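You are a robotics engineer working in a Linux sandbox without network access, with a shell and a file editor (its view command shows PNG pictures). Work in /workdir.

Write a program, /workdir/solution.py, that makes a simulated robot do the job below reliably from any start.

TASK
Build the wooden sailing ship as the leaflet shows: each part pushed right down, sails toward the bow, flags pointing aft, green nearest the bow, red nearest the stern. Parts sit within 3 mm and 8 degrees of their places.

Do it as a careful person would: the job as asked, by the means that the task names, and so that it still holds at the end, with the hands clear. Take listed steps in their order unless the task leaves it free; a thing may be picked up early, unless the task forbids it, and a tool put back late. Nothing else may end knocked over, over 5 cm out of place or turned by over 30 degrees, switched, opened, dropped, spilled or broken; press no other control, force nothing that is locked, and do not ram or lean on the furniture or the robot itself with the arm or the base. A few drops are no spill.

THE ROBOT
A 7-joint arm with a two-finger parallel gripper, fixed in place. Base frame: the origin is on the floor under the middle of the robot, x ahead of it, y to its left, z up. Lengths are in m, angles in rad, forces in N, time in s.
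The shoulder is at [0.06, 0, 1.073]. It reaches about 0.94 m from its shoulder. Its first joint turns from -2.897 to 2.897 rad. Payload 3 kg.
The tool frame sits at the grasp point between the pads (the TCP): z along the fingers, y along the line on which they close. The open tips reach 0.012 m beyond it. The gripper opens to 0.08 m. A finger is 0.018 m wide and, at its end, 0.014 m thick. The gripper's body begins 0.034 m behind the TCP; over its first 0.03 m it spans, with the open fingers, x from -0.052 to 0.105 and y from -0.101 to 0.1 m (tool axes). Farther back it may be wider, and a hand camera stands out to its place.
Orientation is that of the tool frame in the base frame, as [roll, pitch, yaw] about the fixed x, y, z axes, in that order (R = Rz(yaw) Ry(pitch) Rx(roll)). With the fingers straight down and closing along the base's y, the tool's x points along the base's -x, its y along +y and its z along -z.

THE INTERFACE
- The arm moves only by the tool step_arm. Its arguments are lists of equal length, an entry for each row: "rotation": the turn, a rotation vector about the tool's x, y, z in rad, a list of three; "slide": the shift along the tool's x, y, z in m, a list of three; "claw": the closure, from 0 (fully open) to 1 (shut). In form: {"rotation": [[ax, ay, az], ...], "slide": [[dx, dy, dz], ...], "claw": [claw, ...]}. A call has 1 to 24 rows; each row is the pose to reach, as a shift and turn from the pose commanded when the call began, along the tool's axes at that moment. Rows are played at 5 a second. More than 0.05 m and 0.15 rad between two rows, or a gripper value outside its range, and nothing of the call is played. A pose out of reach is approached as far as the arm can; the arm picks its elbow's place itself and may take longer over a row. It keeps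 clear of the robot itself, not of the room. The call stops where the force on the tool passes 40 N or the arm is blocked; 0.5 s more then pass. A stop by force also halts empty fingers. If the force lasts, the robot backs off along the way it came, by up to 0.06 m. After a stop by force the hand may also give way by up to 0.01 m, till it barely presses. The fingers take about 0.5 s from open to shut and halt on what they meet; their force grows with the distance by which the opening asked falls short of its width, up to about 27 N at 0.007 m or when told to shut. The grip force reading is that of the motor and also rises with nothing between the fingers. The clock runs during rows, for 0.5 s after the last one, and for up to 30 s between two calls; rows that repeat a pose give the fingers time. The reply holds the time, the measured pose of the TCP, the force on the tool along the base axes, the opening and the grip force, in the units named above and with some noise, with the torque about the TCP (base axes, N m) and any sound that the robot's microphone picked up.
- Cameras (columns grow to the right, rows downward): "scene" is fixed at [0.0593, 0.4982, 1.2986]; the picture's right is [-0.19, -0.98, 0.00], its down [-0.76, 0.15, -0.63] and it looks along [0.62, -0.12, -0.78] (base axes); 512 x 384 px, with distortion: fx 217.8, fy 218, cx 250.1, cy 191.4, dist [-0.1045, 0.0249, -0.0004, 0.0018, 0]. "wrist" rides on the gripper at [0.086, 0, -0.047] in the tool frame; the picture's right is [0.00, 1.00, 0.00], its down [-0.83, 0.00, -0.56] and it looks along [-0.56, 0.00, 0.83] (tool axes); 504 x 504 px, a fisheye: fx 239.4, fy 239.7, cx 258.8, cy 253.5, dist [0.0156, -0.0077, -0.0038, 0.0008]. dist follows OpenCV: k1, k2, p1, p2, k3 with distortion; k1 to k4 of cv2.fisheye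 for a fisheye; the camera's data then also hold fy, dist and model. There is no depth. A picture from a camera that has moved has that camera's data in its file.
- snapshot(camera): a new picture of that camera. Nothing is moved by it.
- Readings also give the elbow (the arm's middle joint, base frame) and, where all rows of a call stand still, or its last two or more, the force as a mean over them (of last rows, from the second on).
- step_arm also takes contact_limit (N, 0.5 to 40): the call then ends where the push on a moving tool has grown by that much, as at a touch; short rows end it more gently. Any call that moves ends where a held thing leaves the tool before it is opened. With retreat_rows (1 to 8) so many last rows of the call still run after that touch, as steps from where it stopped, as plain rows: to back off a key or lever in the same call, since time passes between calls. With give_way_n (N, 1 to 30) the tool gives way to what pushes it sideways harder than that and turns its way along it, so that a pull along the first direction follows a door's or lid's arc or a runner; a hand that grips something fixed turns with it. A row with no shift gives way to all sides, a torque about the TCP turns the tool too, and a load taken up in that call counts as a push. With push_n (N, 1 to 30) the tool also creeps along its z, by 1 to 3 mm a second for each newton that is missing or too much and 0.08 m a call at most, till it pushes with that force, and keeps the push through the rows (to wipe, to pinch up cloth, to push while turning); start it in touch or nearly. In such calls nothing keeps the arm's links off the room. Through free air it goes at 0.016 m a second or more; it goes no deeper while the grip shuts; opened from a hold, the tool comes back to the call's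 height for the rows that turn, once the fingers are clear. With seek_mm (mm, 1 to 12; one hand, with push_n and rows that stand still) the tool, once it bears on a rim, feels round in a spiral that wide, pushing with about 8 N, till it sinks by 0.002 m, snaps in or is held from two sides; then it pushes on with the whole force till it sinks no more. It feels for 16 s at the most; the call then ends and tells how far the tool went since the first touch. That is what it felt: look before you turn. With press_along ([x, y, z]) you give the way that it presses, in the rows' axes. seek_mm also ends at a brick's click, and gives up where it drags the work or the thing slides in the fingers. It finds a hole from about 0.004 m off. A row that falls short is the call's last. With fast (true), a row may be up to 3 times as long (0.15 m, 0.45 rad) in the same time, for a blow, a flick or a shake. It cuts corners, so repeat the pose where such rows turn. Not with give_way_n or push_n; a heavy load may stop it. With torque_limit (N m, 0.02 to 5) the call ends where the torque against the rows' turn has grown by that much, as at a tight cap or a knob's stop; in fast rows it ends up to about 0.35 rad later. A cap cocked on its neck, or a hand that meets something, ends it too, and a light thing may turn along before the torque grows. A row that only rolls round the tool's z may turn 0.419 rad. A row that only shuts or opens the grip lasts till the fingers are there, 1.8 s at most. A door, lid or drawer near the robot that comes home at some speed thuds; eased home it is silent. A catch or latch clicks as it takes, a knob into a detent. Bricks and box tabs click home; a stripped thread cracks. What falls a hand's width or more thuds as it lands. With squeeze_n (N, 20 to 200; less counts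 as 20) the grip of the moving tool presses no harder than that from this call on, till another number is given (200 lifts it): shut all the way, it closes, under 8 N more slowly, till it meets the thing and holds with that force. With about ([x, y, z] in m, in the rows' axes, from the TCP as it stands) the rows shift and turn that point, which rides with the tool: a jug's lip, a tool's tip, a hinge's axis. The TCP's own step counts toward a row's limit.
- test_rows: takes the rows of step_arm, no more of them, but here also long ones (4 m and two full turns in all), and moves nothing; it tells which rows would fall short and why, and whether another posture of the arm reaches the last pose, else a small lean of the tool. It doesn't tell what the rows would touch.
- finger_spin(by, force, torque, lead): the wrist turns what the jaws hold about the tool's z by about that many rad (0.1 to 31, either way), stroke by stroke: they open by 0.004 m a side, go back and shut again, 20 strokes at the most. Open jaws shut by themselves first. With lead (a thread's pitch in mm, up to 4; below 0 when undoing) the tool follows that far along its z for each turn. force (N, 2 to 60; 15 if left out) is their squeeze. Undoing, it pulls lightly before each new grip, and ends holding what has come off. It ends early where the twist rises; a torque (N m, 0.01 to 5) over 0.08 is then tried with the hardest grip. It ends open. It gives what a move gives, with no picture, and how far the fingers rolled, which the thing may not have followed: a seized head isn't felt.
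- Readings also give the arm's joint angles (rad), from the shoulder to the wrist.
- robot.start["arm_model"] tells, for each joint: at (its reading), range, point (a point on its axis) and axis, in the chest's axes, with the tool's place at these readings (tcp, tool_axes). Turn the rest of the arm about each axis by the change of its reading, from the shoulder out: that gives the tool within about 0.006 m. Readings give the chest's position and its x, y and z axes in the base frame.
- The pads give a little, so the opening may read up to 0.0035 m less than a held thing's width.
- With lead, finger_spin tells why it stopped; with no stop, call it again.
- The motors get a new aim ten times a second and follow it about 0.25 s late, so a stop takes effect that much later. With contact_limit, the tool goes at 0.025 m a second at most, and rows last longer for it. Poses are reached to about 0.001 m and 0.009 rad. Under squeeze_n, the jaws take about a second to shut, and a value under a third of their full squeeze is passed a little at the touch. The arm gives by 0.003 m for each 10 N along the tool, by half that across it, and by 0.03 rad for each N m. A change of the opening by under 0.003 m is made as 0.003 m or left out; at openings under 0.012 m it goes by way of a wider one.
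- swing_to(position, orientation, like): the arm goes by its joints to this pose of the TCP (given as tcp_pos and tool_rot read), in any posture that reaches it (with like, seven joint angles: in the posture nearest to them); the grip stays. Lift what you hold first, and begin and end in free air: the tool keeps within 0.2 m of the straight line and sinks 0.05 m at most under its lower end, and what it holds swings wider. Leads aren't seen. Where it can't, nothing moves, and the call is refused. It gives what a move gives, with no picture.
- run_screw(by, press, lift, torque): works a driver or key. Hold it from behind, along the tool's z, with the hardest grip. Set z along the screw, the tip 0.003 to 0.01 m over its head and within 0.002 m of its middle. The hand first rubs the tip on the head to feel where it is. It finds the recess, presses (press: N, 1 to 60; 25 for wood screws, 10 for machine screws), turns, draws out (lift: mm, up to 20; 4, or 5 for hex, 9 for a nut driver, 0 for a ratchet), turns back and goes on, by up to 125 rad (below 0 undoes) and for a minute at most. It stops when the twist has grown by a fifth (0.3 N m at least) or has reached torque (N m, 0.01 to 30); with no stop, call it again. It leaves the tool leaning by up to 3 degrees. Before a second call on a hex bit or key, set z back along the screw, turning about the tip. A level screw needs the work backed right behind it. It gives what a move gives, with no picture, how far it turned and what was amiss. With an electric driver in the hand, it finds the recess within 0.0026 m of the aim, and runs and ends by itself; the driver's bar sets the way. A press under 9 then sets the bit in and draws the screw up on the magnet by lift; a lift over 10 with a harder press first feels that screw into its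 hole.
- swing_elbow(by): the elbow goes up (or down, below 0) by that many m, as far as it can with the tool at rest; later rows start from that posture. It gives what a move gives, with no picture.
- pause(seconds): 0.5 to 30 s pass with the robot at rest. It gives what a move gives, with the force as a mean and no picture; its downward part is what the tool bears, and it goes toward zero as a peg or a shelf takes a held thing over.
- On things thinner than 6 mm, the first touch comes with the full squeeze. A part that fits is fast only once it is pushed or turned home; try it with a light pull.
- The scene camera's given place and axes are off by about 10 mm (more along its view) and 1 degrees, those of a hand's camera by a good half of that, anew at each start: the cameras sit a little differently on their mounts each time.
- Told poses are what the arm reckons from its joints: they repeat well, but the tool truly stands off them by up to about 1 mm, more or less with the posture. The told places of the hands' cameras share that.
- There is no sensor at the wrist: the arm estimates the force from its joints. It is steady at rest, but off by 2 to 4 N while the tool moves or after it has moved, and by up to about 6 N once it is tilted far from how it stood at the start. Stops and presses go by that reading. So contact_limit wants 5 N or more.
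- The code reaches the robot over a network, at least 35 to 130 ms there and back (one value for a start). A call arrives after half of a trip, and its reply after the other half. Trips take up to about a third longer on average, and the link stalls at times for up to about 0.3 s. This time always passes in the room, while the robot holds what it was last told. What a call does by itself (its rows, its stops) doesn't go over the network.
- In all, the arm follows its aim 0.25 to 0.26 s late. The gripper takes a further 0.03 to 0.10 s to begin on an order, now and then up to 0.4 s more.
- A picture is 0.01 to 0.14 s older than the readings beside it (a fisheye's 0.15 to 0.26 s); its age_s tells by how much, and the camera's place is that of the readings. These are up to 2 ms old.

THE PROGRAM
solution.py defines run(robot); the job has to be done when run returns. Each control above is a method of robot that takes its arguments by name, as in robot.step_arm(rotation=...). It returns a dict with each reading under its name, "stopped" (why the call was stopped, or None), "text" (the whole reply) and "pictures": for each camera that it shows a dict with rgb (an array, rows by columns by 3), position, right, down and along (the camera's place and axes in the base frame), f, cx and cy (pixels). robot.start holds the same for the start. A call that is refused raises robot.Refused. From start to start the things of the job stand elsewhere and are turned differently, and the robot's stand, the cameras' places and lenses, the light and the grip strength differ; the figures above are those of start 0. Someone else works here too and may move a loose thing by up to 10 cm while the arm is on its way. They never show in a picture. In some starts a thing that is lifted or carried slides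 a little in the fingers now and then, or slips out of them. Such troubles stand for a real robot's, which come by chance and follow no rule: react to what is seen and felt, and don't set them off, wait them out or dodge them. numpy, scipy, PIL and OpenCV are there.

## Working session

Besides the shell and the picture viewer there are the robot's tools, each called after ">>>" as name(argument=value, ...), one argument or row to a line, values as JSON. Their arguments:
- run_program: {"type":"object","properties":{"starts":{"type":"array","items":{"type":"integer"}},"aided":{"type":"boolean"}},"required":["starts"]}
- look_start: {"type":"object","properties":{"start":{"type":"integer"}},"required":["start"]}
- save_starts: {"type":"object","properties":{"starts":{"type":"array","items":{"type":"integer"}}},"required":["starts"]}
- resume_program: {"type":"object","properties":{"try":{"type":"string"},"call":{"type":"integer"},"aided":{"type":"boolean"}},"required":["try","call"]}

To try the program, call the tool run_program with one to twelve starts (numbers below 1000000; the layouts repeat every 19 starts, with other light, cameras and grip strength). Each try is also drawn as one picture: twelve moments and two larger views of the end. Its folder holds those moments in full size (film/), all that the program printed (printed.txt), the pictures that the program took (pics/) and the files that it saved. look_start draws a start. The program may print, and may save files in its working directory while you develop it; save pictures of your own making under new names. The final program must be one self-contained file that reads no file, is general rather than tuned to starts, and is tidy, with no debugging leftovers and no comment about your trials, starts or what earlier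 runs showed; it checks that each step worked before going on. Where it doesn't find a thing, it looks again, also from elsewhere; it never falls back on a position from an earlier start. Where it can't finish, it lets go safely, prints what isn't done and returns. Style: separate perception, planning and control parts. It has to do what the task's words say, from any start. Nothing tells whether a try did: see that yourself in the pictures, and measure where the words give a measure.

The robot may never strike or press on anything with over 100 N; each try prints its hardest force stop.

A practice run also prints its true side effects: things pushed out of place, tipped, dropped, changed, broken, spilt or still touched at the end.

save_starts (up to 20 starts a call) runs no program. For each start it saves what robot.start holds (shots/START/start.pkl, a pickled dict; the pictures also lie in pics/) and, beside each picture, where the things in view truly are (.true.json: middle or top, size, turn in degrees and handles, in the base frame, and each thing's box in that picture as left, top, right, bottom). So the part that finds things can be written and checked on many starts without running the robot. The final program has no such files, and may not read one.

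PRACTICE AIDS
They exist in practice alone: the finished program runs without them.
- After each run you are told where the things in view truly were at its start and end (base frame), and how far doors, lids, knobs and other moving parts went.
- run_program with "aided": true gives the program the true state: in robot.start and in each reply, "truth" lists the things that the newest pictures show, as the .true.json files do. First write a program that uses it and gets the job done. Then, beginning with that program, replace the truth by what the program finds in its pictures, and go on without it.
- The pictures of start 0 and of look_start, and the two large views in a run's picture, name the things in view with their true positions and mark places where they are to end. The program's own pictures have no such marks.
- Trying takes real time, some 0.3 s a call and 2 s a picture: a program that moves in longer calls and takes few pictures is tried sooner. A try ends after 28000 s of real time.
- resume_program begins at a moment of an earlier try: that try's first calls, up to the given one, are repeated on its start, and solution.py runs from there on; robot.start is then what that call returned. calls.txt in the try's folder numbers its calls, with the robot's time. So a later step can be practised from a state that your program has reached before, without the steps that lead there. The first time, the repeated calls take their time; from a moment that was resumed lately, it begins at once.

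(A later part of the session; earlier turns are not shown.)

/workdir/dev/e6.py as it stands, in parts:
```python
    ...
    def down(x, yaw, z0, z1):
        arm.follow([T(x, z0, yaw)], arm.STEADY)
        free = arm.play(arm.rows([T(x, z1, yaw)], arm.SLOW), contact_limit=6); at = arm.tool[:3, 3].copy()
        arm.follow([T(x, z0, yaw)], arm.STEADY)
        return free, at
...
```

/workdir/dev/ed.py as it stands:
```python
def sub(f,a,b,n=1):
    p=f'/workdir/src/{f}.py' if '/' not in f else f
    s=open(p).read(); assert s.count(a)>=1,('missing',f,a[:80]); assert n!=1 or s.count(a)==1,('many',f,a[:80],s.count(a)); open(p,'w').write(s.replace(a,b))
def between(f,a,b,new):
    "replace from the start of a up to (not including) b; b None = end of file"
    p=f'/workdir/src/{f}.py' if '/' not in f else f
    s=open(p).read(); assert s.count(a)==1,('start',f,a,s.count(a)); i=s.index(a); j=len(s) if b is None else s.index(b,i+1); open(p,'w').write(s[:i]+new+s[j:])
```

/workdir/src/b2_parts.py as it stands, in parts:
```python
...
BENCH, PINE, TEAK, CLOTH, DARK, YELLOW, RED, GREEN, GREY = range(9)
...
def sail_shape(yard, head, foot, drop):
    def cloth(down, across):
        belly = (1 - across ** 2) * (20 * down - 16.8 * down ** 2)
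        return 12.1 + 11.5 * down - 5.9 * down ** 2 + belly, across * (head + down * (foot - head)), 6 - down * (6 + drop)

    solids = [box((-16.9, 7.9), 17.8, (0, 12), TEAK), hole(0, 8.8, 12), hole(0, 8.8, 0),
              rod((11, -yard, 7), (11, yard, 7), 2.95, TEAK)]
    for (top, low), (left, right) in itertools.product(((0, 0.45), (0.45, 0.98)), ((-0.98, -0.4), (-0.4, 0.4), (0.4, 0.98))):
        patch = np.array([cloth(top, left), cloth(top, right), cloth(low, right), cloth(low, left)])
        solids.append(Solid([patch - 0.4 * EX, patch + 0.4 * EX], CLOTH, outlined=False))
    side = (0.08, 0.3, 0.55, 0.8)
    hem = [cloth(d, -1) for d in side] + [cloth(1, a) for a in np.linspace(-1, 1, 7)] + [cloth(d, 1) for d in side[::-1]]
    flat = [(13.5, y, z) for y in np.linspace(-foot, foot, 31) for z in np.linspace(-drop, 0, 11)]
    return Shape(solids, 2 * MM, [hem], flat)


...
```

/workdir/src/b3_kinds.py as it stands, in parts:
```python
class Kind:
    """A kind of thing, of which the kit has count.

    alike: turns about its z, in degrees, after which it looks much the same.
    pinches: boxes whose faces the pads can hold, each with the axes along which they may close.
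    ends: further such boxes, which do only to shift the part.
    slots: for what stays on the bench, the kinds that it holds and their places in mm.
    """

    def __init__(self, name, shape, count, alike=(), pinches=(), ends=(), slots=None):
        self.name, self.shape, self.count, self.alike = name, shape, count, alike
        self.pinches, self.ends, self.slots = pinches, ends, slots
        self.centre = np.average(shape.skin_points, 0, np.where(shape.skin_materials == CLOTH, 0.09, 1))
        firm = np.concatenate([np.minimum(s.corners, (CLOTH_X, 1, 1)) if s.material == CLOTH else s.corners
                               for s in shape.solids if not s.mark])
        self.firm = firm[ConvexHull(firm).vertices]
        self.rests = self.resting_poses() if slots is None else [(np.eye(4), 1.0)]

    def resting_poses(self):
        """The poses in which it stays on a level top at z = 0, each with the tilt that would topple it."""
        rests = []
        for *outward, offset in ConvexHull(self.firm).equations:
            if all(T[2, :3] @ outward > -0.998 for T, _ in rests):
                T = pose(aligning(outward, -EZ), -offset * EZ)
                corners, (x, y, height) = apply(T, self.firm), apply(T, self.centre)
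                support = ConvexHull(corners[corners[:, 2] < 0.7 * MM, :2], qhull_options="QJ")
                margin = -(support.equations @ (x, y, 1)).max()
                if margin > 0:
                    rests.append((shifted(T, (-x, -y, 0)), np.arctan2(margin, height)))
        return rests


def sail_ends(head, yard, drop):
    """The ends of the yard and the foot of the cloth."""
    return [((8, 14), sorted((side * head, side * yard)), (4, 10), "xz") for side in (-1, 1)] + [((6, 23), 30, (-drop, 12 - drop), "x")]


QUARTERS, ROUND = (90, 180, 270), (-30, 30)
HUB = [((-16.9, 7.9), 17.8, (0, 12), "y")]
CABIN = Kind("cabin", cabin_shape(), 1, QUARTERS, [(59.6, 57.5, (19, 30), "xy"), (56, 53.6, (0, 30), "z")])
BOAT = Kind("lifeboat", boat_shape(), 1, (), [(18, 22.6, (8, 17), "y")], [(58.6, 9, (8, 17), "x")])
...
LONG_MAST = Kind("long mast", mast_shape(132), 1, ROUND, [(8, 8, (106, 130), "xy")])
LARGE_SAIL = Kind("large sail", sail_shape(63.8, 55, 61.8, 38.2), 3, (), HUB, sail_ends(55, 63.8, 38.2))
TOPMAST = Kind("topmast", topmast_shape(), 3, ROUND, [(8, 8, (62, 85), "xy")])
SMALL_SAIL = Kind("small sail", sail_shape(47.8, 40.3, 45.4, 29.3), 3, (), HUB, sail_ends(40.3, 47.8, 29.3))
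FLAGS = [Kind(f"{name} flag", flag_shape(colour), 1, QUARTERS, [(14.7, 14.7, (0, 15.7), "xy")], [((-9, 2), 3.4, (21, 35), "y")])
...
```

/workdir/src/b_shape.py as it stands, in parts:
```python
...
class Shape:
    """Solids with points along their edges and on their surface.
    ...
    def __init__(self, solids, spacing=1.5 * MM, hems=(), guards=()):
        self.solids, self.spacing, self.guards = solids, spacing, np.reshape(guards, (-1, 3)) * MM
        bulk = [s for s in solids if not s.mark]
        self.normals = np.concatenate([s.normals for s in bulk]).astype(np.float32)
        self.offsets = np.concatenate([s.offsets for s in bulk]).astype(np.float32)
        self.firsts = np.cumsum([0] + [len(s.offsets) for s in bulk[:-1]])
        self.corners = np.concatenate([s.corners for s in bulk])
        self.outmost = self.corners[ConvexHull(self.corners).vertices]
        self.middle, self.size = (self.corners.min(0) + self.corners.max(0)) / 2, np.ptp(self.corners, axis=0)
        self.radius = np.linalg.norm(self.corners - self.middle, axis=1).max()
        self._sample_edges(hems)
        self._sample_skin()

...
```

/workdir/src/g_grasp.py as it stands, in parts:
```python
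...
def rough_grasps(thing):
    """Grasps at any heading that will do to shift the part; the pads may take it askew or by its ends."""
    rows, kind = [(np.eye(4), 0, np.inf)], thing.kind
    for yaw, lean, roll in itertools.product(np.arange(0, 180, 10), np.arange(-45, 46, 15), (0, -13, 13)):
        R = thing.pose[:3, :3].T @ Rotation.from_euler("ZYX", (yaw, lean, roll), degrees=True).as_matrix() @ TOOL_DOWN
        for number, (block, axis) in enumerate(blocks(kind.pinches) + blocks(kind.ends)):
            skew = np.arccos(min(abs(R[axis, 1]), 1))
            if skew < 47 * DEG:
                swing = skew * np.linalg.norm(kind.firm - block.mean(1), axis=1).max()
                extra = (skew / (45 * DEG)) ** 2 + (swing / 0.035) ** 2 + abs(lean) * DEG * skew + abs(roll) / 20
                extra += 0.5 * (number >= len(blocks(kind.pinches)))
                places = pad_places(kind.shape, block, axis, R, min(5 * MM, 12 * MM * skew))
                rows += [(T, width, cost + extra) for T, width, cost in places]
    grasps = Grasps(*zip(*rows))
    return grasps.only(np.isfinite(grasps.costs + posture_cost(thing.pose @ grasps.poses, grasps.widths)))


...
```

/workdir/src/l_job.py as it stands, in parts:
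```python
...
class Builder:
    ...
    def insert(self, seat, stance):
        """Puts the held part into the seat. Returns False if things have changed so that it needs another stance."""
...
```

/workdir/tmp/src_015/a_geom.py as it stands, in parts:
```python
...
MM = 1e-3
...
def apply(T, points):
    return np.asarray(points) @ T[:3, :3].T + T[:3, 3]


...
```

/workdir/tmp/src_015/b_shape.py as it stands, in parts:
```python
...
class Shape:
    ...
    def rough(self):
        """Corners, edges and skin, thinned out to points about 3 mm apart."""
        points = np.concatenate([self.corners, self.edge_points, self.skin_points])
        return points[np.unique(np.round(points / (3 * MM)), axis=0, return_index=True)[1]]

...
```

```bash
cd /workdir && cat src/l_job.py src/e3_track.py
```

```text
# =============================================================================
# Control: the job
# =============================================================================

class Builder:
    ABOVE = 35 * MM  # how far over a part the hand has a last look
    MISSES = np.array([(0, 0), (0, 0), (1, 0), (-1, 0), (2, 0), (-2, 0), (0, 1), (0, -1)]) * 1.2 * MM

    def __init__(self, robot):
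        self.arm, self.scene, kin = Arm(robot), Scene(), Kinematics(robot.start)
        self.scout, self.planner = Scout(self.arm, kin, self.scene), Planner(kin, self.scene)
        self.prepared, self.uncovered, self.hunts = set(), [], 0

    def empty_seats(self):
        """The empty seats of the leaflet's first step that is not done."""
        return next(filter(None, ([seat for seat in seats if seat not in self.scene.seated] for seats in STEPS)), [])

    def build(self):
        scout = self.scout
        if not resume(self):  #DBG
          scout.survey()
        for _ in range(110):
            try:
                checkpoint(self)  #DBG
                if scout.hold:
                    self.lay_down()
                elif scout.suspects:
                    scout.search_suspects()
                elif self.empty_seats():
                    self.advance(self.empty_seats())
                elif self.inspect():
                    return
            except Trouble as trouble:
                log("TROUBLE", trouble)  #DBG
                self.recover()
        raise Stuck("too much went wrong")

    def advance(self, seats):
        """Makes one move toward filling the seats."""
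        self.scene.caution = 1.0
        move = NO_MOVE if seats[0] in self.prepared else self.planner.precaution(seats)
        if not move.thing:
            self.prepared.update(seats)
            move = self.planner.move_toward(seats)
        if move.thing:
            self.make(move)
        else:
            self.hunt()

    def hunt(self):
        """Looks for a part that is lacking: under a fallen sail, or else all over the bench."""
        self.hunts += 1
        if self.hunts > 6:
            raise Stuck("a part could not be found or taken")
        fallen = [thing for thing in self.scene.loose if thing.kind in SAILS and thing.pose[2, 2] < 0.98 and thing not in self.uncovered]
        move = self.planner.next_move([(thing, None) for thing in fallen]) if fallen and self.hunts > 1 else NO_MOVE
        if move.thing:
            self.scout.suspects.append(move.thing.middle)
            self.make(move)
        else:
            self.scene.failures.clear()
            self.scout.search_everywhere()

    def inspect(self):
        """Looks the finished ship over; tells whether all its parts are in their places."""
        views = self.scout.around(self.scene.hull.middle, 0.3)
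        self.scout.follow_ship(views)
        self.scout.audit_seats(views)
        return not self.empty_seats()

    def recover(self):
        arm, scout = self.arm, self.scout
        if scout.hold and not arm.loaded:
            scout.hold = None
            scout.suspects.append(arm.tool[:3, 3])

    def leave(self):
        """Puts down what the hand still holds and takes the hand away."""
        with contextlib.suppress(Trouble, Stuck):
            if self.scout.hold:
                self.lay_down()
        with contextlib.suppress(Trouble):
            self.scout.travel(self.scout.camera_at(0.42 * level(heading(self.arm.tool[:3, 3])) + 1.13 * EZ, heading(self.arm.tool[:3, 3]), 68 * DEG))

    def make(self, move):
        log("MOVE", desc(move.thing), "->", move.seat and move.seat.name, "direct" if move.direct else "", "%.1f" % move.cost, "w%.0f tilt %.0f" % (move.stance.width / MM, np.arccos(min(1, -move.stance.tool[2, 2])) / DEG))  #DBG
        with self.attempt(move.stance):
            stance, views = self.approach(move)
            if stance is None:
                return
            if stance.width == 0:
                return self.tip(move.thing, stance)
            self.take(move.thing, stance, views)
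        hold = self.scout.hold
        for _ in range(4):
            stance = move.seat and hold.square and self.planner.seat_site(move.seat, hold.grasp).stance(0)
            if not stance or not (move.direct or stance.cost < MOVE_COST):
                break
            with self.attempt(stance):
                if self.insert(move.seat, stance):
                    return
        self.lay_down(move.seat)

    @contextlib.contextmanager
    def attempt(self, stance):
        """Notes the stance if things go wrong in it, so that another is chosen next time."""
        try:
            yield
        except Trouble:
            self.scene.failures.append(stance.tool)
            raise

    def approach(self, move):
        """Looks at the part from above. Returns the stance for it as it truly lies, None if the move is off, and the views."""
        thing, scout = move.thing, self.scout
        self.arm.set_opening(self.arm.FULL_OPENING)
        views = scout.both_sides(shifted(move.stance.tool, move.stance.way + 2 * self.ABOVE * EZ))
        if not views:
            raise Trouble("the part is out of reach")
        seen = refitted(thing, views, self.scene.things, scout.rng)
        log("  seen %.2f" % seen.merit, show(inverse(thing.pose) @ seen.pose), off_truth(seen))  #DBG
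        if seen.merit < 0.3:
            scout.lose(thing)
            return None, views
        before, thing.pose = thing.pose, squared(thing.kind, seen.pose)
        apart, angle = gap(before, thing.pose)
        if not scout.audit(views, thing.middle) or apart > 6 * MM or angle > 12 * DEG:
            return None, views
        stance = self.planner.pick_site(thing, grasps=move.stance.grasp).stance(0)
        return (stance if stance and stance.cost < move.stance.cost + 1.5 else None), views

    def come_down(self, stance, goal):
        """Brings the hand over a pose near the stance, and down to it."""
        arm, kin = self.arm, self.scout.kin
        if not self.scout.travel(goal):
            raise Trouble("the place is out of reach")
        if self.scene.obstacles().link_room(kin.links(kin.solve([stance.tool], arm.joints, steps=8)[0]))[0] < -0.1:
            raise Trouble("the arm would touch something")
        if not arm.loaded:
            arm.set_opening(stance.width and stance.width + 2 * PAD_GAP)
        arm.creep(goal)

    def way_out(self, stance):
        return stance.way if stance.way.any() else self.ABOVE * EZ

    def withdraw(self, stance):
        self.arm.move(shifted(self.arm.tool, self.way_out(stance)), self.arm.GENTLE)

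    def look_again(self, thing, views):
        """Adds a view of the part to the others and refines its pose; tells whether it is still there."""
        scout = self.scout
        views.append(self.arm.look())
        if scout.clear_views(thing, views[-1:], 0.5) and scout.sighting(thing, views[-1:]).merit < 0.15:
            scout.lose(thing)
            return False
        seen = refitted(thing, views, self.scene.things)
        log("  again %.2f" % seen.merit, show(inverse(thing.pose) @ seen.pose))  #DBG
        if gap(seen.pose, thing.pose)[0] < 3 * MM:
            thing.pose = squared(thing.kind, seen.pose)
        return True

    def take(self, thing, stance, views):
        arm, scene, scout = self.arm, self.scene, self.scout
        self.come_down(stance, shifted(stance.tool, self.way_out(stance)))
        if not self.look_again(thing, views):
            raise Trouble("the part is gone")
        goal = thing.pose @ stance.grasp.poses[0]
        arrived = arm.feel([goal], 8) or gap(arm.tool, goal)[0] < 2 * MM
        if arrived:
            arm.move(goal)
            arrived = self.look_again(thing, views)
        if arrived:
            arm.shut()
        if not arrived or arm.empty:
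            log("  miss", arrived, arm.opening, show(inverse(goal) @ arm.tool), arm.joints)  #DBG
            arm.open(stance.width + 2 * PAD_GAP)
            self.withdraw(stance)
            raise Trouble("the fingers missed the part")
        scene.remove(thing)
        scout.hold, arm.loaded = Hold(thing, views[-1]), True
        scout.hold.pinch(arm.look(), scene.things)
        arm.move(shifted(arm.tool, 0.02 * EZ), arm.SLOW)
        arm.move(shifted(arm.tool, 0.02 * EZ), arm.GENTLE)
        view = arm.look()
        if abs(arm.opening - scout.hold.opening) > MM:
            scout.hold.pinch(view, scene.things)
        scout.hold.follow(view)
        log("  held %.2f" % scout.hold.merits[-1], "square" if scout.hold.square else "askew", show(scout.hold.at @ stance.grasp.poses[0]), off_truth(scout.hold.body(arm.tool)))  #DBG

    def tip(self, sail, stance):
        """Tips over a sail that stands on its back, with the shut fingers."""
        fallen, paths = tipping_push(sail)
        path = min(paths, key=lambda path: gap(path[0], stance.tool)[1])
        self.come_down(stance, path[0])
        self.arm.feel(path[1:], 9)
        log("  tipped", show(inverse(path[-1]) @ self.arm.tool), self.arm.reply["force"])  #DBG
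        self.scene.failures.append(stance.tool)
        self.withdraw(stance)
        sail.pose = fallen
        self.confirm(sail)

    def confirm(self, thing):
        """Looks whether a part has come to rest where it should."""
        scout = self.scout
        views = scout.both_sides(shifted(self.arm.tool, self.ABOVE * EZ))
        seen = refitted(thing, views, self.scene.things, scout.rng)
        log("  laid", desc(seen), "%.2f" % seen.merit, show(inverse(thing.pose) @ seen.pose), off_truth(seen))  #DBG
        if seen.merit < 0.5:
            scout.lose(thing)
        else:
            thing.pose = squared(thing.kind, seen.pose)

    def lay_down(self, seat=None):
        arm, scene, scout = self.arm, self.scene, self.scout
        hold = scout.hold
        scene.detours[hold.kind] += seat is not None
        for last_try in (False, False, True):
            stance, rest = self.planner.lay_down(hold.kind, hold.grasp, seat)
            if stance is None:
                raise Stuck("there is no room to put a part down")
            scout.travel(shifted(stance.tool, self.ABOVE * EZ))
            if not scout.audit([scout.look()], rest[:3, 3]):
                scout.search_suspects()
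            elif last_try or self.as_planned(stance):
                break
        with self.attempt(stance):
            self.come_down(stance, shifted(stance.tool, 0.015 * EZ))
        arm.feel([shifted(stance.tool, -0.5 * MM * EZ)], 5)
        self.let_go(stance)
        thing = Thing(hold.kind, rest)
        scene.add([thing])
        self.uncovered.append(thing)
        self.confirm(thing)

    def as_planned(self, stance):
        """Whether the part is still held as it was when the stance was planned."""
        apart, angle = gap(stance.grasp.poses[0], inverse(self.scout.hold.at))
        return apart < 1.5 * MM and angle < 3 * DEG

    def let_go(self, stance):
        self.arm.open(self.scout.hold.opening + 2 * PAD_GAP)
        self.scout.hold = None
        self.withdraw(stance)

    def seat_goal(self, seat, place, views):
        """The tool's pose with the held part right down at its place in the hull's frame, going by what the seat is on."""
        scene = self.scene
        base = scene.seated.get(seat.base, scene.hull)
        seen = Thing(base.kind, base.pose)
        spread = (1.5 * MM, 1.5 * MM, MM, 0.005, 0.005, 0.005) if seat.base else (MM, MM, 0.5 * MM, 0.001, 0.001, 0.01)
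        support = fit(seen, views, neighbours(base, self.scout.screens(views[-1], base)), (4, 3, 2), spread)
        log("  base %.2f" % support, show(inverse(base.pose) @ seen.pose), "held %.2f" % self.scout.hold.merits[-1], off_truth(self.scout.hold.body(self.arm.tool)))  #DBG
        return (seen.pose @ inverse(base.pose) if support > 0.25 else np.eye(4)) @ scene.hull.pose @ place @ inverse(self.scout.hold.at)

    def insert(self, seat, stance):
        """Puts the held part into the seat. Returns False if things have changed so that it needs another stance."""
        arm, scene, scout = self.arm, self.scene, self.scout
        place = min(seat.poses, key=lambda T: gap(scene.hull.pose @ T, stance.part)[1])
        views = scout.both_sides(shifted(stance.tool, (seat.depth + self.ABOVE) * EZ))
        if not views or not scout.follow_ship(views) or not self.as_planned(stance):
            return False
        goal = self.seat_goal(seat, place, views)
        if max(scout.hold.merits[-3:]) < 0.35:
            raise Trouble("it is not clear how the part is held")
        self.come_down(stance, shifted(goal, (seat.depth + 0.009) * EZ))
        sideways = unit(stance.tool[:3, 1] * (1, 1, 0))
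        for miss in self.MISSES:
            view = scout.look()
            if not self.as_planned(stance):
                return False
            goal = self.seat_goal(seat, place, views + [view])
            if self.press(shifted(goal, miss[0] * np.cross(sideways, EZ) + miss[1] * sideways), seat.depth):
                break
            arm.move(shifted(goal, (seat.depth + 0.012) * EZ), arm.GENTLE)
        else:
            raise Trouble("the part does not go in")
        part = Thing(seat.kind, scene.hull.pose @ place)
        scene.fill(seat, part)
        self.hunts = 0
        self.let_go(stance)
        views = scout.both_sides(shifted(arm.tool, self.ABOVE * EZ))
        log("  SEATED", seat.name)  #DBG
        if views and scout.follow_ship(views) and not scout.sits(part, views):
            scout.suspects.append(part.middle)
        return True

    def press(self, goal, depth):
        """Lowers the part, and once it has entered pushes it right down; tells whether it went there."""
        arm, aim = self.arm, self.arm.corrected(goal)
        for height, gain in ((6.5, 0.8), (4.5, 0.5), (2.5, 0.33)):
            arm.follow([shifted(aim, (depth + height * MM) * EZ)], arm.STEADY)
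            aim = between(aim, arm.corrected(goal), gain)
            DEV["hover"] = DEV.get("hover", []) + [((arm.tool @ self.scout.hold.at - goal @ self.scout.hold.at)[:2, 3] / MM).round(1)]  #DBG
        for force in (6, 14):
            arm.play(arm.rows([shifted(aim, -(2 + force / 2) * MM * EZ)], arm.SLOW), contact_limit=force)
            aim, short = arm.corrected(goal), arm.tool[2, 3] - goal[2, 3]
            log("  press", force, "short %.1f" % (short / MM), *DEV.pop("hover", []), ((arm.tool @ self.scout.hold.at - goal @ self.scout.hold.at)[:2, 3] / MM).round(1), arm.reply["force"])  #DBG
            if short < -(1 + force / 2) * MM:
                raise Trouble("the part has passed its seat")
            if short > depth - 3 * MM:
                break
        arm.ease_off()
        return short < 3 * MM


def run(robot):
    builder = Builder(robot)
    try:
        builder.build()
    except Stuck as reason:
        print(f"Stopped, as {reason}.")
    finally:  #DBG
        checkpoint(builder)  #DBG
    builder.leave()
    undone = [seat.name for seats in STEPS for seat in seats if seat not in builder.scene.seated]
    print("Not fitted: " + ", ".join(undone) if undone else "The ship is built.")


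# =============================================================================
# Perception: keeping track of things that are known
# =============================================================================

def share_in_view(body, view, others):
    points = body.skin[:80]
    shown = view.shows(points)
    for other in others:
        shown &= ~other.hides(view.eye, points)
    return shown.mean()


def at_rest(thing):
    """The nearest pose in which the part can stay on the bench or in a rack, or None if there is none near."""
    slots = {place[2] for rack in RACKS for kind, place in rack.slots if kind is thing.kind}
    rests = [T for T, _ in thing.kind.rests] + [pose(None, EZ * height * MM) for height in slots]
    poses = [come_to_rest(thing.kind, thing.pose, rest) for rest in rests]
    misfits = [max(apart / (5 * MM), angle / (9 * DEG)) for apart, angle in (gap(at, thing.pose) for at in poses)]
    return poses[np.argmin(misfits)] if min(misfits) < 1 else None


def refitted(thing, views, others, rng=None):
    """The part as the views show it, at rest if that fits them. With rng, other turns and places nearby are tried too."""
    others = [other for other in others if other is not thing]
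    best = settle(Thing(thing.kind, thing.pose), views, others, spread=(3 * MM,) * 3 + (0.08,) * 3)
    if rng:
        variant = best_variant(thing, views, others, rng, 2 if best.merit > 0.55 else 12)
        best = variant if variant.merit > best.merit + 0.03 else best
    if (rest := at_rest(best)) is not None:
        resting = settle(Thing(thing.kind, rest), views, others, (3, 2), (2 * MM, 2 * MM, 0.5 * MM, 0.003, 0.003, 0.1))
        best = resting if resting.merit > best.merit - 0.05 else best
    return best


class Hold:
    """A part between the pads; at is its pose in the tool's frame.

    One picture hardly tells how far away a part is. Its outline is therefore traced while its pose is known,
    and later pictures are only compared with that.
    """

    def __init__(self, thing, view):
        self.kind, self.opening, self.at = thing.kind, view.opening, inverse(view.tool) @ thing.pose
        self.merits, self.sure = [], False
        self.trace(view)

    @property
    def grasp(self):
        return Grasps([inverse(self.at)], [self.opening + 0.5 * MM], [0.0])

    @property
    def square(self):
        """Whether the part is known to lie flat between the pads."""
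        return self.sure and any(gap(at, self.at)[1] < 4 * DEG for at in self.pinched(self.kind.pinches))

    def body(self, tool=np.eye(4)):
        return Thing(self.kind, tool @ self.at)

    def pinched(self, pinches):
        """The poses that the part takes if the pads come to lie flat on one of the pinches."""
        for block, axis in blocks(pinches):
            side, middle = self.at[:3, axis] * np.sign(self.at[1, axis]), block.mean(1)
            if side[1] > 0.6 and abs(np.ptp(block[axis]) - self.opening - 0.5 * MM) < 2.5 * MM:
                flat = nudged(self.at, np.r_[0, 0, 0, turn_vector(aligning(side, EY))], apply(self.at, middle))
                yield shifted(flat, -EY * apply(flat, middle))

    def trace(self, view):
        body = self.body(view.tool)
        match = EdgeMatch(view, body, [], 2)
        world, gradient, offset, weight = match.terms(1.2)
        plain = weight > 0.4 * match.weight
        world += gradient * (offset / np.sum(gradient ** 2, 1))[:, None]
        self.points, self.tangents = apply(inverse(body.pose), world[plain]), match.tangents[plain]

    def traced_edges(self, view, body, _):
        shown = view.shows(apply(body.pose, self.points))
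        return self.points[shown], self.tangents[shown]

    def tracked(self, at, view, spread, frame, reaches=(3, 2)):
        """The part with its traced outline fitted to the view, beginning at this pose between the pads."""
        thing = Thing(self.kind, view.tool @ at)
        thing.merit = fit(thing, [view], [], reaches, spread, view.tool @ frame, self.traced_edges)
        return thing

    def pinch(self, view, others):
        """Finds how the part came to lie as the fingers shut."""
        self.opening = view.opening
        flat = list(self.pinched(self.kind.pinches))
        seen = [self.tracked(at, view, (0.7 * MM, 0.5 * MM, 0.7 * MM, 0.003, 0.02, 0.003), np.eye(4))
                for at in flat if gap(at, self.at)[1] < 8 * DEG]
        if not seen or seen[0].merit < 0.45:
            seen = [settle(Thing(self.kind, view.tool @ at), [view], others, spread=(MM, MM, MM, 0.05, 0.05, 0.1), frame=view.tool)
                    for at in (*flat, *self.pinched(self.kind.ends), self.at)]
        best = max(seen, key=lambda thing: thing.merit)
        log("  pinch %.2f open %.1f" % (best.merit, self.opening / MM), len(seen), show(inverse(view.tool) @ best.pose @ inverse(self.at)))  #DBG
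        self.at, self.sure = inverse(view.tool) @ best.pose, best.merit > 0.45
        self.trace(view)

    def follow(self, view):
        """Looks whether the part has slid or turned between the pads."""
        down = unit(-view.tool[2, :3] * (1, 0, 1))
        frame, spread = pose(aligning(EZ, down)), (0.5 * MM, 0.1 * MM, 3 * MM, 0.001, 0.1, 0.001)
        stayed = self.tracked(self.at, view, (1e-6,) * 6, frame, (2,))
        slid = self.tracked(self.at, view, spread, frame)
        if slid.merit < 0.7:
            step = 3 * MM / (self.kind.shape.radius + np.linalg.norm(self.body().middle))
            starts = [nudged(self.at, np.r_[down * way * MM, EY * angle], np.zeros(3))
                      for way in range(-6, 13, 3) for angle in np.r_[-np.arange(step, 0.4, step), np.arange(0, 0.4, step)]]
            tried = sorted((self.tracked(at, view, spread, frame, (4,)) for at in starts), key=lambda thing: -thing.merit)
            tried = [self.tracked(inverse(view.tool) @ thing.pose, view, spread, frame) for thing in tried[:4]]
            slid = max(slid, *tried, key=lambda thing: thing.merit - 8 * gap(thing.pose, stayed.pose)[0] - 0.3 * gap(thing.pose, stayed.pose)[1])
        if slid.merit > max(1.3 * stayed.merit, 0.3) + 0.1:
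            log("  SLID %.2f %.2f" % (stayed.merit, slid.merit), show(inverse(view.tool) @ slid.pose @ inverse(self.at)), off_truth(slid))  #DBG
            self.at = inverse(view.tool) @ slid.pose
        self.merits.append(max(stayed.merit, slid.merit))
```

```bash
cd /workdir && cat dev/t_plan.py && cat tmp/q1.py && cat dev/m_sails.py && cat dev/ed.py && grep -n "CLOTH_X\|guards" src/*.py
```

```text
import sys; sys.path.insert(0,'/workdir/dev')
from data import *
def scene_of(k):
    seed,k=divmod(k,19)
    m,h,b,l=pickle.load(open('/workdir/dev/room.pkl','rb'))[k]
    sc=Scene(); sc.bench=b; sc.hull=Thing(HULL,h); F=found(k)
    sc.clutter=pickle.load(open(f'/workdir/tmp/clutter_{k}.pkl','rb')); sc.add([Thing(LEAFLET,l)]+F)
    for f in sc.loose:
        if f.pose[2,2]>0.99 and abs(f.lowest-.74)<.004: f.pose=upright(f.pose)
    if seed:
        rng=np.random.default_rng(seed*19+k); free=[f for f in sc.loose if f.pose[2,2]>0.99 and abs(f.lowest-.74)<.004]
        for attempt in range(200):
            a,b2=rng.choice(len(free),2); A,B=free[a],free[b2]; old=A.pose,B.pose; pa,pb=A.middle,B.middle
            for f,p in ((A,pb),(B,pa)):
                R=turn(EZ*rng.uniform(0,7)); f.pose=pose(R,(*(p-R@f.shape.middle)[:2],f.pose[2,3]))
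            if any(o.clearance(apply(f.pose,f.shape.rough)).min()<0.012 for f in (A,B) for o in neighbours(f,sc.things,0.02)): B.pose=old[1]; A.pose=old[0]
    r,s=RUN[k]; st=pickle.load(open(f'/workdir/runs/{r:03d}_start{s}/views.pkl','rb'))['start']
    return sc,Planner(Kinematics(st),sc)
def desc(f):
    a,r=np.degrees(np.arctan2(-f.pose[2,0],f.pose[2,2])),np.degrees(np.arcsin(np.clip(f.pose[2,1],-1,1)))
    return f.kind.name+('' if abs(a)+abs(r)<8 else ' a%d r%d'%(a,r))
HOOK=HOOK2=None
def simulate(k):
    sc,P=scene_of(k); t=time.time(); out=[]; n=0
    for step in STEPS:
        prepared=False
        for it in range(14):
            seats=[s for s in step if s not in sc.seated]
            if not seats: break
            sc.caution=1.0; t1=time.time(); m=NO_MOVE if prepared else P.precaution(seats); tag='pre'
            if not m.thing: m=P.move_toward(seats); tag='aside'; out+=['TIGHT']*(sc.caution<1); prepared=True
            if not m.thing and HOOK: HOOK(sc,P,seats)
            if not m.thing: out.append('FAIL '+seats[0].name+str([desc(f) for f in sc.loose if f.kind is seats[0].kind])); sc.loose=[f for f in sc.loose if f.kind is not seats[0].kind]; break
            f=m.thing; d=desc(f); n+=1
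            if m.direct:
                sc.remove(f); sc.fill(m.seat,Thing(f.kind,P.seat_poses(m.seat)[0]))
                if m.cost>3.5: out.append('%s direct %.1f'%(d,m.cost))
            elif m.stance.width==0:
                f.pose=tipping_push(f)[0]; out.append('nudge %s %.1f'%(d,m.cost))
            else:
                sc.remove(f); sc.detours[f.kind]+=m.seat is not None; st,at=P.lay_down(f.kind,m.stance.grasp,m.seat)
                if st is None:
                    out.append('NOLAY '+d)
                    if HOOK2: HOOK2(sc,P,m)
                    continue
                f.pose=at; sc.add([f]); out.append('%s %s w%.0f->%s %.1f t%.0f'%('regrasp' if m.seat else tag,d,m.stance.width*1e3,desc(f)[len(f.kind.name):],m.cost,time.time()-t1))
        for s in step: sc.seated.setdefault(s,Thing(s.kind,P.seat_poses(s)[0]))
    print(k,'t%.0f'%(time.time()-t),n,'; '.join(out),flush=True)
if __name__=='__main__':
  for k in eval(sys.argv[1]): simulate(k)
import sys; sys.path.insert(0,'/workdir/dev')
from t_plan import *
def ang(up): return np.degrees(np.arctan2(-up[0],up[2])),np.degrees(np.arcsin(up[1]))
for kind in SAILS:
    print(kind.name,'centre',kind.centre*1e3)
    for T,m in kind.rests: print('  rest a%.0f r%.0f'%ang(T[2,:3]),'margin %.0f'%(m/DEG))
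    g=grasps_of(kind); taking,rests,laying=regrasp_tables(kind)
    head=[i for i,(T,m) in enumerate(kind.rests) if T[2,2]<-.99][0]; face=[i for i,(T,m) in enumerate(kind.rests) if T[2,0]<-.99][0]
    rows=[]
    for k in np.where(np.isfinite(taking[head]))[0]:
        c=np.where(rests[k]==face,laying[k],np.inf); l=c.argmin()
        up=LEANING[l,2,:3]@g.poses[k,:3,:3].T
        rows.append((taking[head,k]+c[l],taking[head,k],c[l],'tilt %.0f camera %s'%(np.arccos(g.poses[k,2,2])/DEG,'up' if g.poses[k,2,0]<0 else 'down'),'release a%.0f'%ang(up)[0],'lean',l*5-55,(g.poses[k,:3,3]*1e3).round(1)))
    rows.sort(key=lambda r:r[0])
    for r in rows[:6]: print('  %.1f %.1f %.1f'%r[:3],*r[3:])


def build_sails(self):
    scout, sc = self.scout, self.scene
    if not resume(self):
        scout.survey()
    done = []
    self.insert = lambda seat, stance: (_ for _ in ()).throw(Trouble("would insert now"))
    for _ in range(14):
        try:
            checkpoint(self)
            bad = [t for t in sc.loose if t.kind in SAILS and not (t.pose[2, 0] > 0 and t.pose[2, 2] > 0.5) and t.pose[2, 2] < 0.8 and t not in done]
            if scout.hold:
                self.lay_down()
            elif scout.suspects:
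                scout.search_suspects()
            elif bad:
                seat = [s for seats in STEPS for s in seats if s.kind is bad[0].kind][1]
                move = self.planner.move_toward([seat]) if not DEV.update(only=bad[0]) else None
                if not move.thing or move.direct:
                    log("DONE" if move.thing else "NOMOVE", desc(bad[0]), move.cost)
                    done.append(bad[0])
                else:
                    self.make(move)
            else:
                return
        except Trouble as trouble:
            log("TROUBLE", trouble)
            self.recover()


Builder.build = build_sails
def sub(f,a,b,n=1):
    p=f'/workdir/src/{f}.py' if '/' not in f else f
    s=open(p).read(); assert s.count(a)>=1,('missing',f,a[:80]); assert n!=1 or s.count(a)==1,('many',f,a[:80],s.count(a)); open(p,'w').write(s.replace(a,b))
def between(f,a,b,new):
    "replace from the start of a up to (not including) b; b None = end of file"
    p=f'/workdir/src/{f}.py' if '/' not in f else f
    s=open(p).read(); assert s.count(a)==1,('start',f,a,s.count(a)); i=s.index(a); j=len(s) if b is None else s.index(b,i+1); open(p,'w').write(s[:i]+new+s[j:])
src/b2_parts.py:8:CLOTH_X = 14.5 * MM  # where a sail's cloth bears when it lies on it
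src/b3_kinds.py:16:        firm = np.concatenate([np.minimum(s.corners, (CLOTH_X, 1, 1)) if s.material == CLOTH else s.corners
src/b_shape.py:89:    guards are further points to keep clear of.
src/b_shape.py:92:    def __init__(self, solids, spacing=1.5 * MM, hems=(), guards=()):
src/b_shape.py:93:        self.solids, self.spacing, self.guards = solids, spacing, np.reshape(guards, (-1, 3)) * MM
src/b_shape.py:134:        points = np.concatenate([self.guards, self.corners, self.edge_points, self.skin_points])
```

```bash
cd /workdir && cp -r src tmp/src_ctx8 && cat > tmp/e1.py <<'EOF'
import sys; sys.path.insert(0,'/workdir/dev')
from ed import *
sub('b2_parts',"CLOTH_X = 14.5 * MM  # where a sail's cloth bears when it lies on it\n","")
sub('b2_parts',"""    flat = [(13.5, y, z) for y in np.linspace(-foot, foot, 31) for z in np.linspace(-drop, 0, 11)]
    return Shape(solids, 2 * MM, [hem], flat)""","""    return Shape(solids, 2 * MM, [hem], [(14.5, -foot, -drop), (14.5, foot, -drop)])""")
sub('b_shape',"guards are further points to keep clear of.","tips are further points that stand out of the solids.")
sub('b_shape',"hems=(), guards=()):\n        self.solids, self.spacing, self.guards = solids, spacing, np.reshape(guards, (-1, 3)) * MM","hems=(), tips=()):\n        self.solids, self.spacing = solids, spacing")
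sub('b_shape',"self.corners = np.concatenate([s.corners for s in bulk])","self.corners = np.concatenate([s.corners for s in bulk] + [np.reshape(tips, (-1, 3)) * MM])")
sub('b_shape',"np.concatenate([self.guards, self.corners,","np.concatenate([self.corners,")
sub('b3_kinds',"""    ends: further such boxes, which do only to shift the part.
""","""    ends: further such boxes, which do only to shift the part.
    flaps: such boxes at its foot, by which it can be turned over when it lies upside down.
""")
sub('b3_kinds',"ends=(), slots=None):","ends=(), flaps=(), slots=None):")
between('b3_kinds',"        self.pinches, self.ends, self.slots","        self.rests =","""        self.pinches, self.ends, self.flaps, self.slots = pinches, [*ends, *flaps], flaps, slots
        self.centre = np.average(shape.skin_points, 0, np.where(shape.skin_materials == CLOTH, 0.09, 1))
""")
sub('b3_kinds',"ConvexHull(self.firm)","ConvexHull(self.shape.outmost)")
sub('b3_kinds',"apply(T, self.firm)","apply(T, self.shape.outmost)")
between('b3_kinds',"def sail_ends","QUARTERS, ROUND",'''def sail_kind(name, yard, head, foot, drop):
    """It is held by its hub, or at need by the ends of its yard or the foot of its cloth."""
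    ends = [((8, 14), sorted((side * head, side * yard)), (4, 10), "xz") for side in (-1, 1)]
    corners = [((14, 22), sorted((side * foot, side * (foot - 22))), (-drop, 16 - drop), "x") for side in (-1, 1)]
    return Kind(name, sail_shape(yard, head, foot, drop), 3, (), [((-16.9, 7.9), 17.8, (0, 12), "y")], ends,
                [*corners, ((17, 24), 30, (-drop, 14 - drop), "x")])


''')
sub('b3_kinds','HUB = [((-16.9, 7.9), 17.8, (0, 12), "y")]\n','')
sub('b3_kinds','Kind("large sail", sail_shape(63.8, 55, 61.8, 38.2), 3, (), HUB, sail_ends(55, 63.8, 38.2))','sail_kind("large sail", 63.8, 55, 61.8, 38.2)')
sub('b3_kinds','Kind("small sail", sail_shape(47.8, 40.3, 45.4, 29.3), 3, (), HUB, sail_ends(40.3, 47.8, 29.3))','sail_kind("small sail", 47.8, 40.3, 45.4, 29.3)')
sub('g_grasp',"kind.firm","kind.shape.outmost",0)
EOF
python tmp/e1.py; grep -n "firm" src/*.py dev/*.py | head; cat dev/data.py | head -20; cat dev/build.py
```

```text
src/d_fit.py:57:        """How much of the model's outline the picture confirms, and how much was in view."""
src/d_fit.py:66:    """Moves the body onto its edges in the views and returns the share of its outline that is confirmed.
src/d_fit.py:81:    confirmed, seen = np.sum([m.support() for m in matches], 0)
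src/d_fit.py:82:    return confirmed / (seen + 3)
src/d_fit.py:104:    confirmed, seen = np.sum([m.support() for m in matches], 0)
src/d_fit.py:105:    return confirmed / seen
src/l_job.py:202:        self.confirm(sail)
src/l_job.py:204:    def confirm(self, thing):
src/l_job.py:235:        self.confirm(thing)
from common import *
import os
RUN={3:(8,3),9:(8,9)}
for s in (19,20,21,23,24,25,26,27,29): RUN[s%19]=(11,s)
for s in range(30,38): RUN[s%19]=(12,s)
HULLS=HULL.shape
def hull_truth(V):
    h=[t for t in truths(V) if t['name']=='ship hull'][0]
    return upright_at(*h['centre'][:2],h['yaw'])@pose(None,(-0.024,0,0))
def layout(k):
    V=loadv(*RUN[k]); f='/workdir/dev/sets.pkl'
    D=pickle.load(open(f,'rb')) if os.path.exists(f) else {}
    if k not in D:
        View.mount_error=np.eye(4); h=Body(HULLS,hull_truth(V)); s=calibrate(h,tagged(V,'calib'))
        D[k]=(View.mount_error,h.pose,s); pickle.dump(D,open(f,'wb'))
    View.mount_error=D[k][0]
    return V,Body(HULLS,D[k][1]),D[k][2]
def mosaic(V,h,w=1.15,d=0.62,res=0.0015,z=0.755):
    c=h.pose[:3,3]; ang=np.round(heading(c)/DEG/45)*45*DEG; n=level(ang); t=np.cross(n,EZ)
    a,b=np.meshgrid(np.arange(-w/2,w/2,res),np.arange(0.22,0.22-d,-res))
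import os,sys,glob,pickle,base64,zlib,re
ORDER=['a_geom','b_shape','b2_parts','b3_kinds','c_cam','d_fit','e_find','e2_room','e3_track','f_kin','g_grasp','h_plan','i_moves','j_arm','k_look','l_job']
def source(): return '\n\n\n'.join(open(f'/workdir/src/{f}.py').read().strip('\n') for f in ORDER)+'\n'
if __name__=='__main__':
    s=source()
    if sys.argv[1:2]==['final']:
        s=''.join(l for l in s.splitlines(True) if not l.rstrip().endswith('#DBG')).replace('          scout.survey()','        scout.survey()')
    else:
        res='None'
        if len(sys.argv)>2:
            d=pickle.load(open(glob.glob(f'/workdir/runs/{sys.argv[1]}*/state.pkl')[0],'rb'))
            st=[x for x in d['states'] if x['call']==int(sys.argv[2])][0]
            res='pickle.loads(zlib.decompress(base64.b64decode(%r)))'%base64.b64encode(zlib.compress(pickle.dumps(dict(state=st,start=d['start']))))
        s+=open('/workdir/dev/dbg.py').read()+(open('/workdir/dev/m_%s.py'%os.environ['MODE']).read() if 'MODE' in os.environ else '')+'\nLIMIT = %s\n'%os.environ.get('LIMIT',55)+'\nimport zlib, base64\nRESUME = '+res+'\n'
    compile(s,'solution.py','exec'); open('/workdir/solution.py','w').write(s); print(len(s.splitlines()),'lines')
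```

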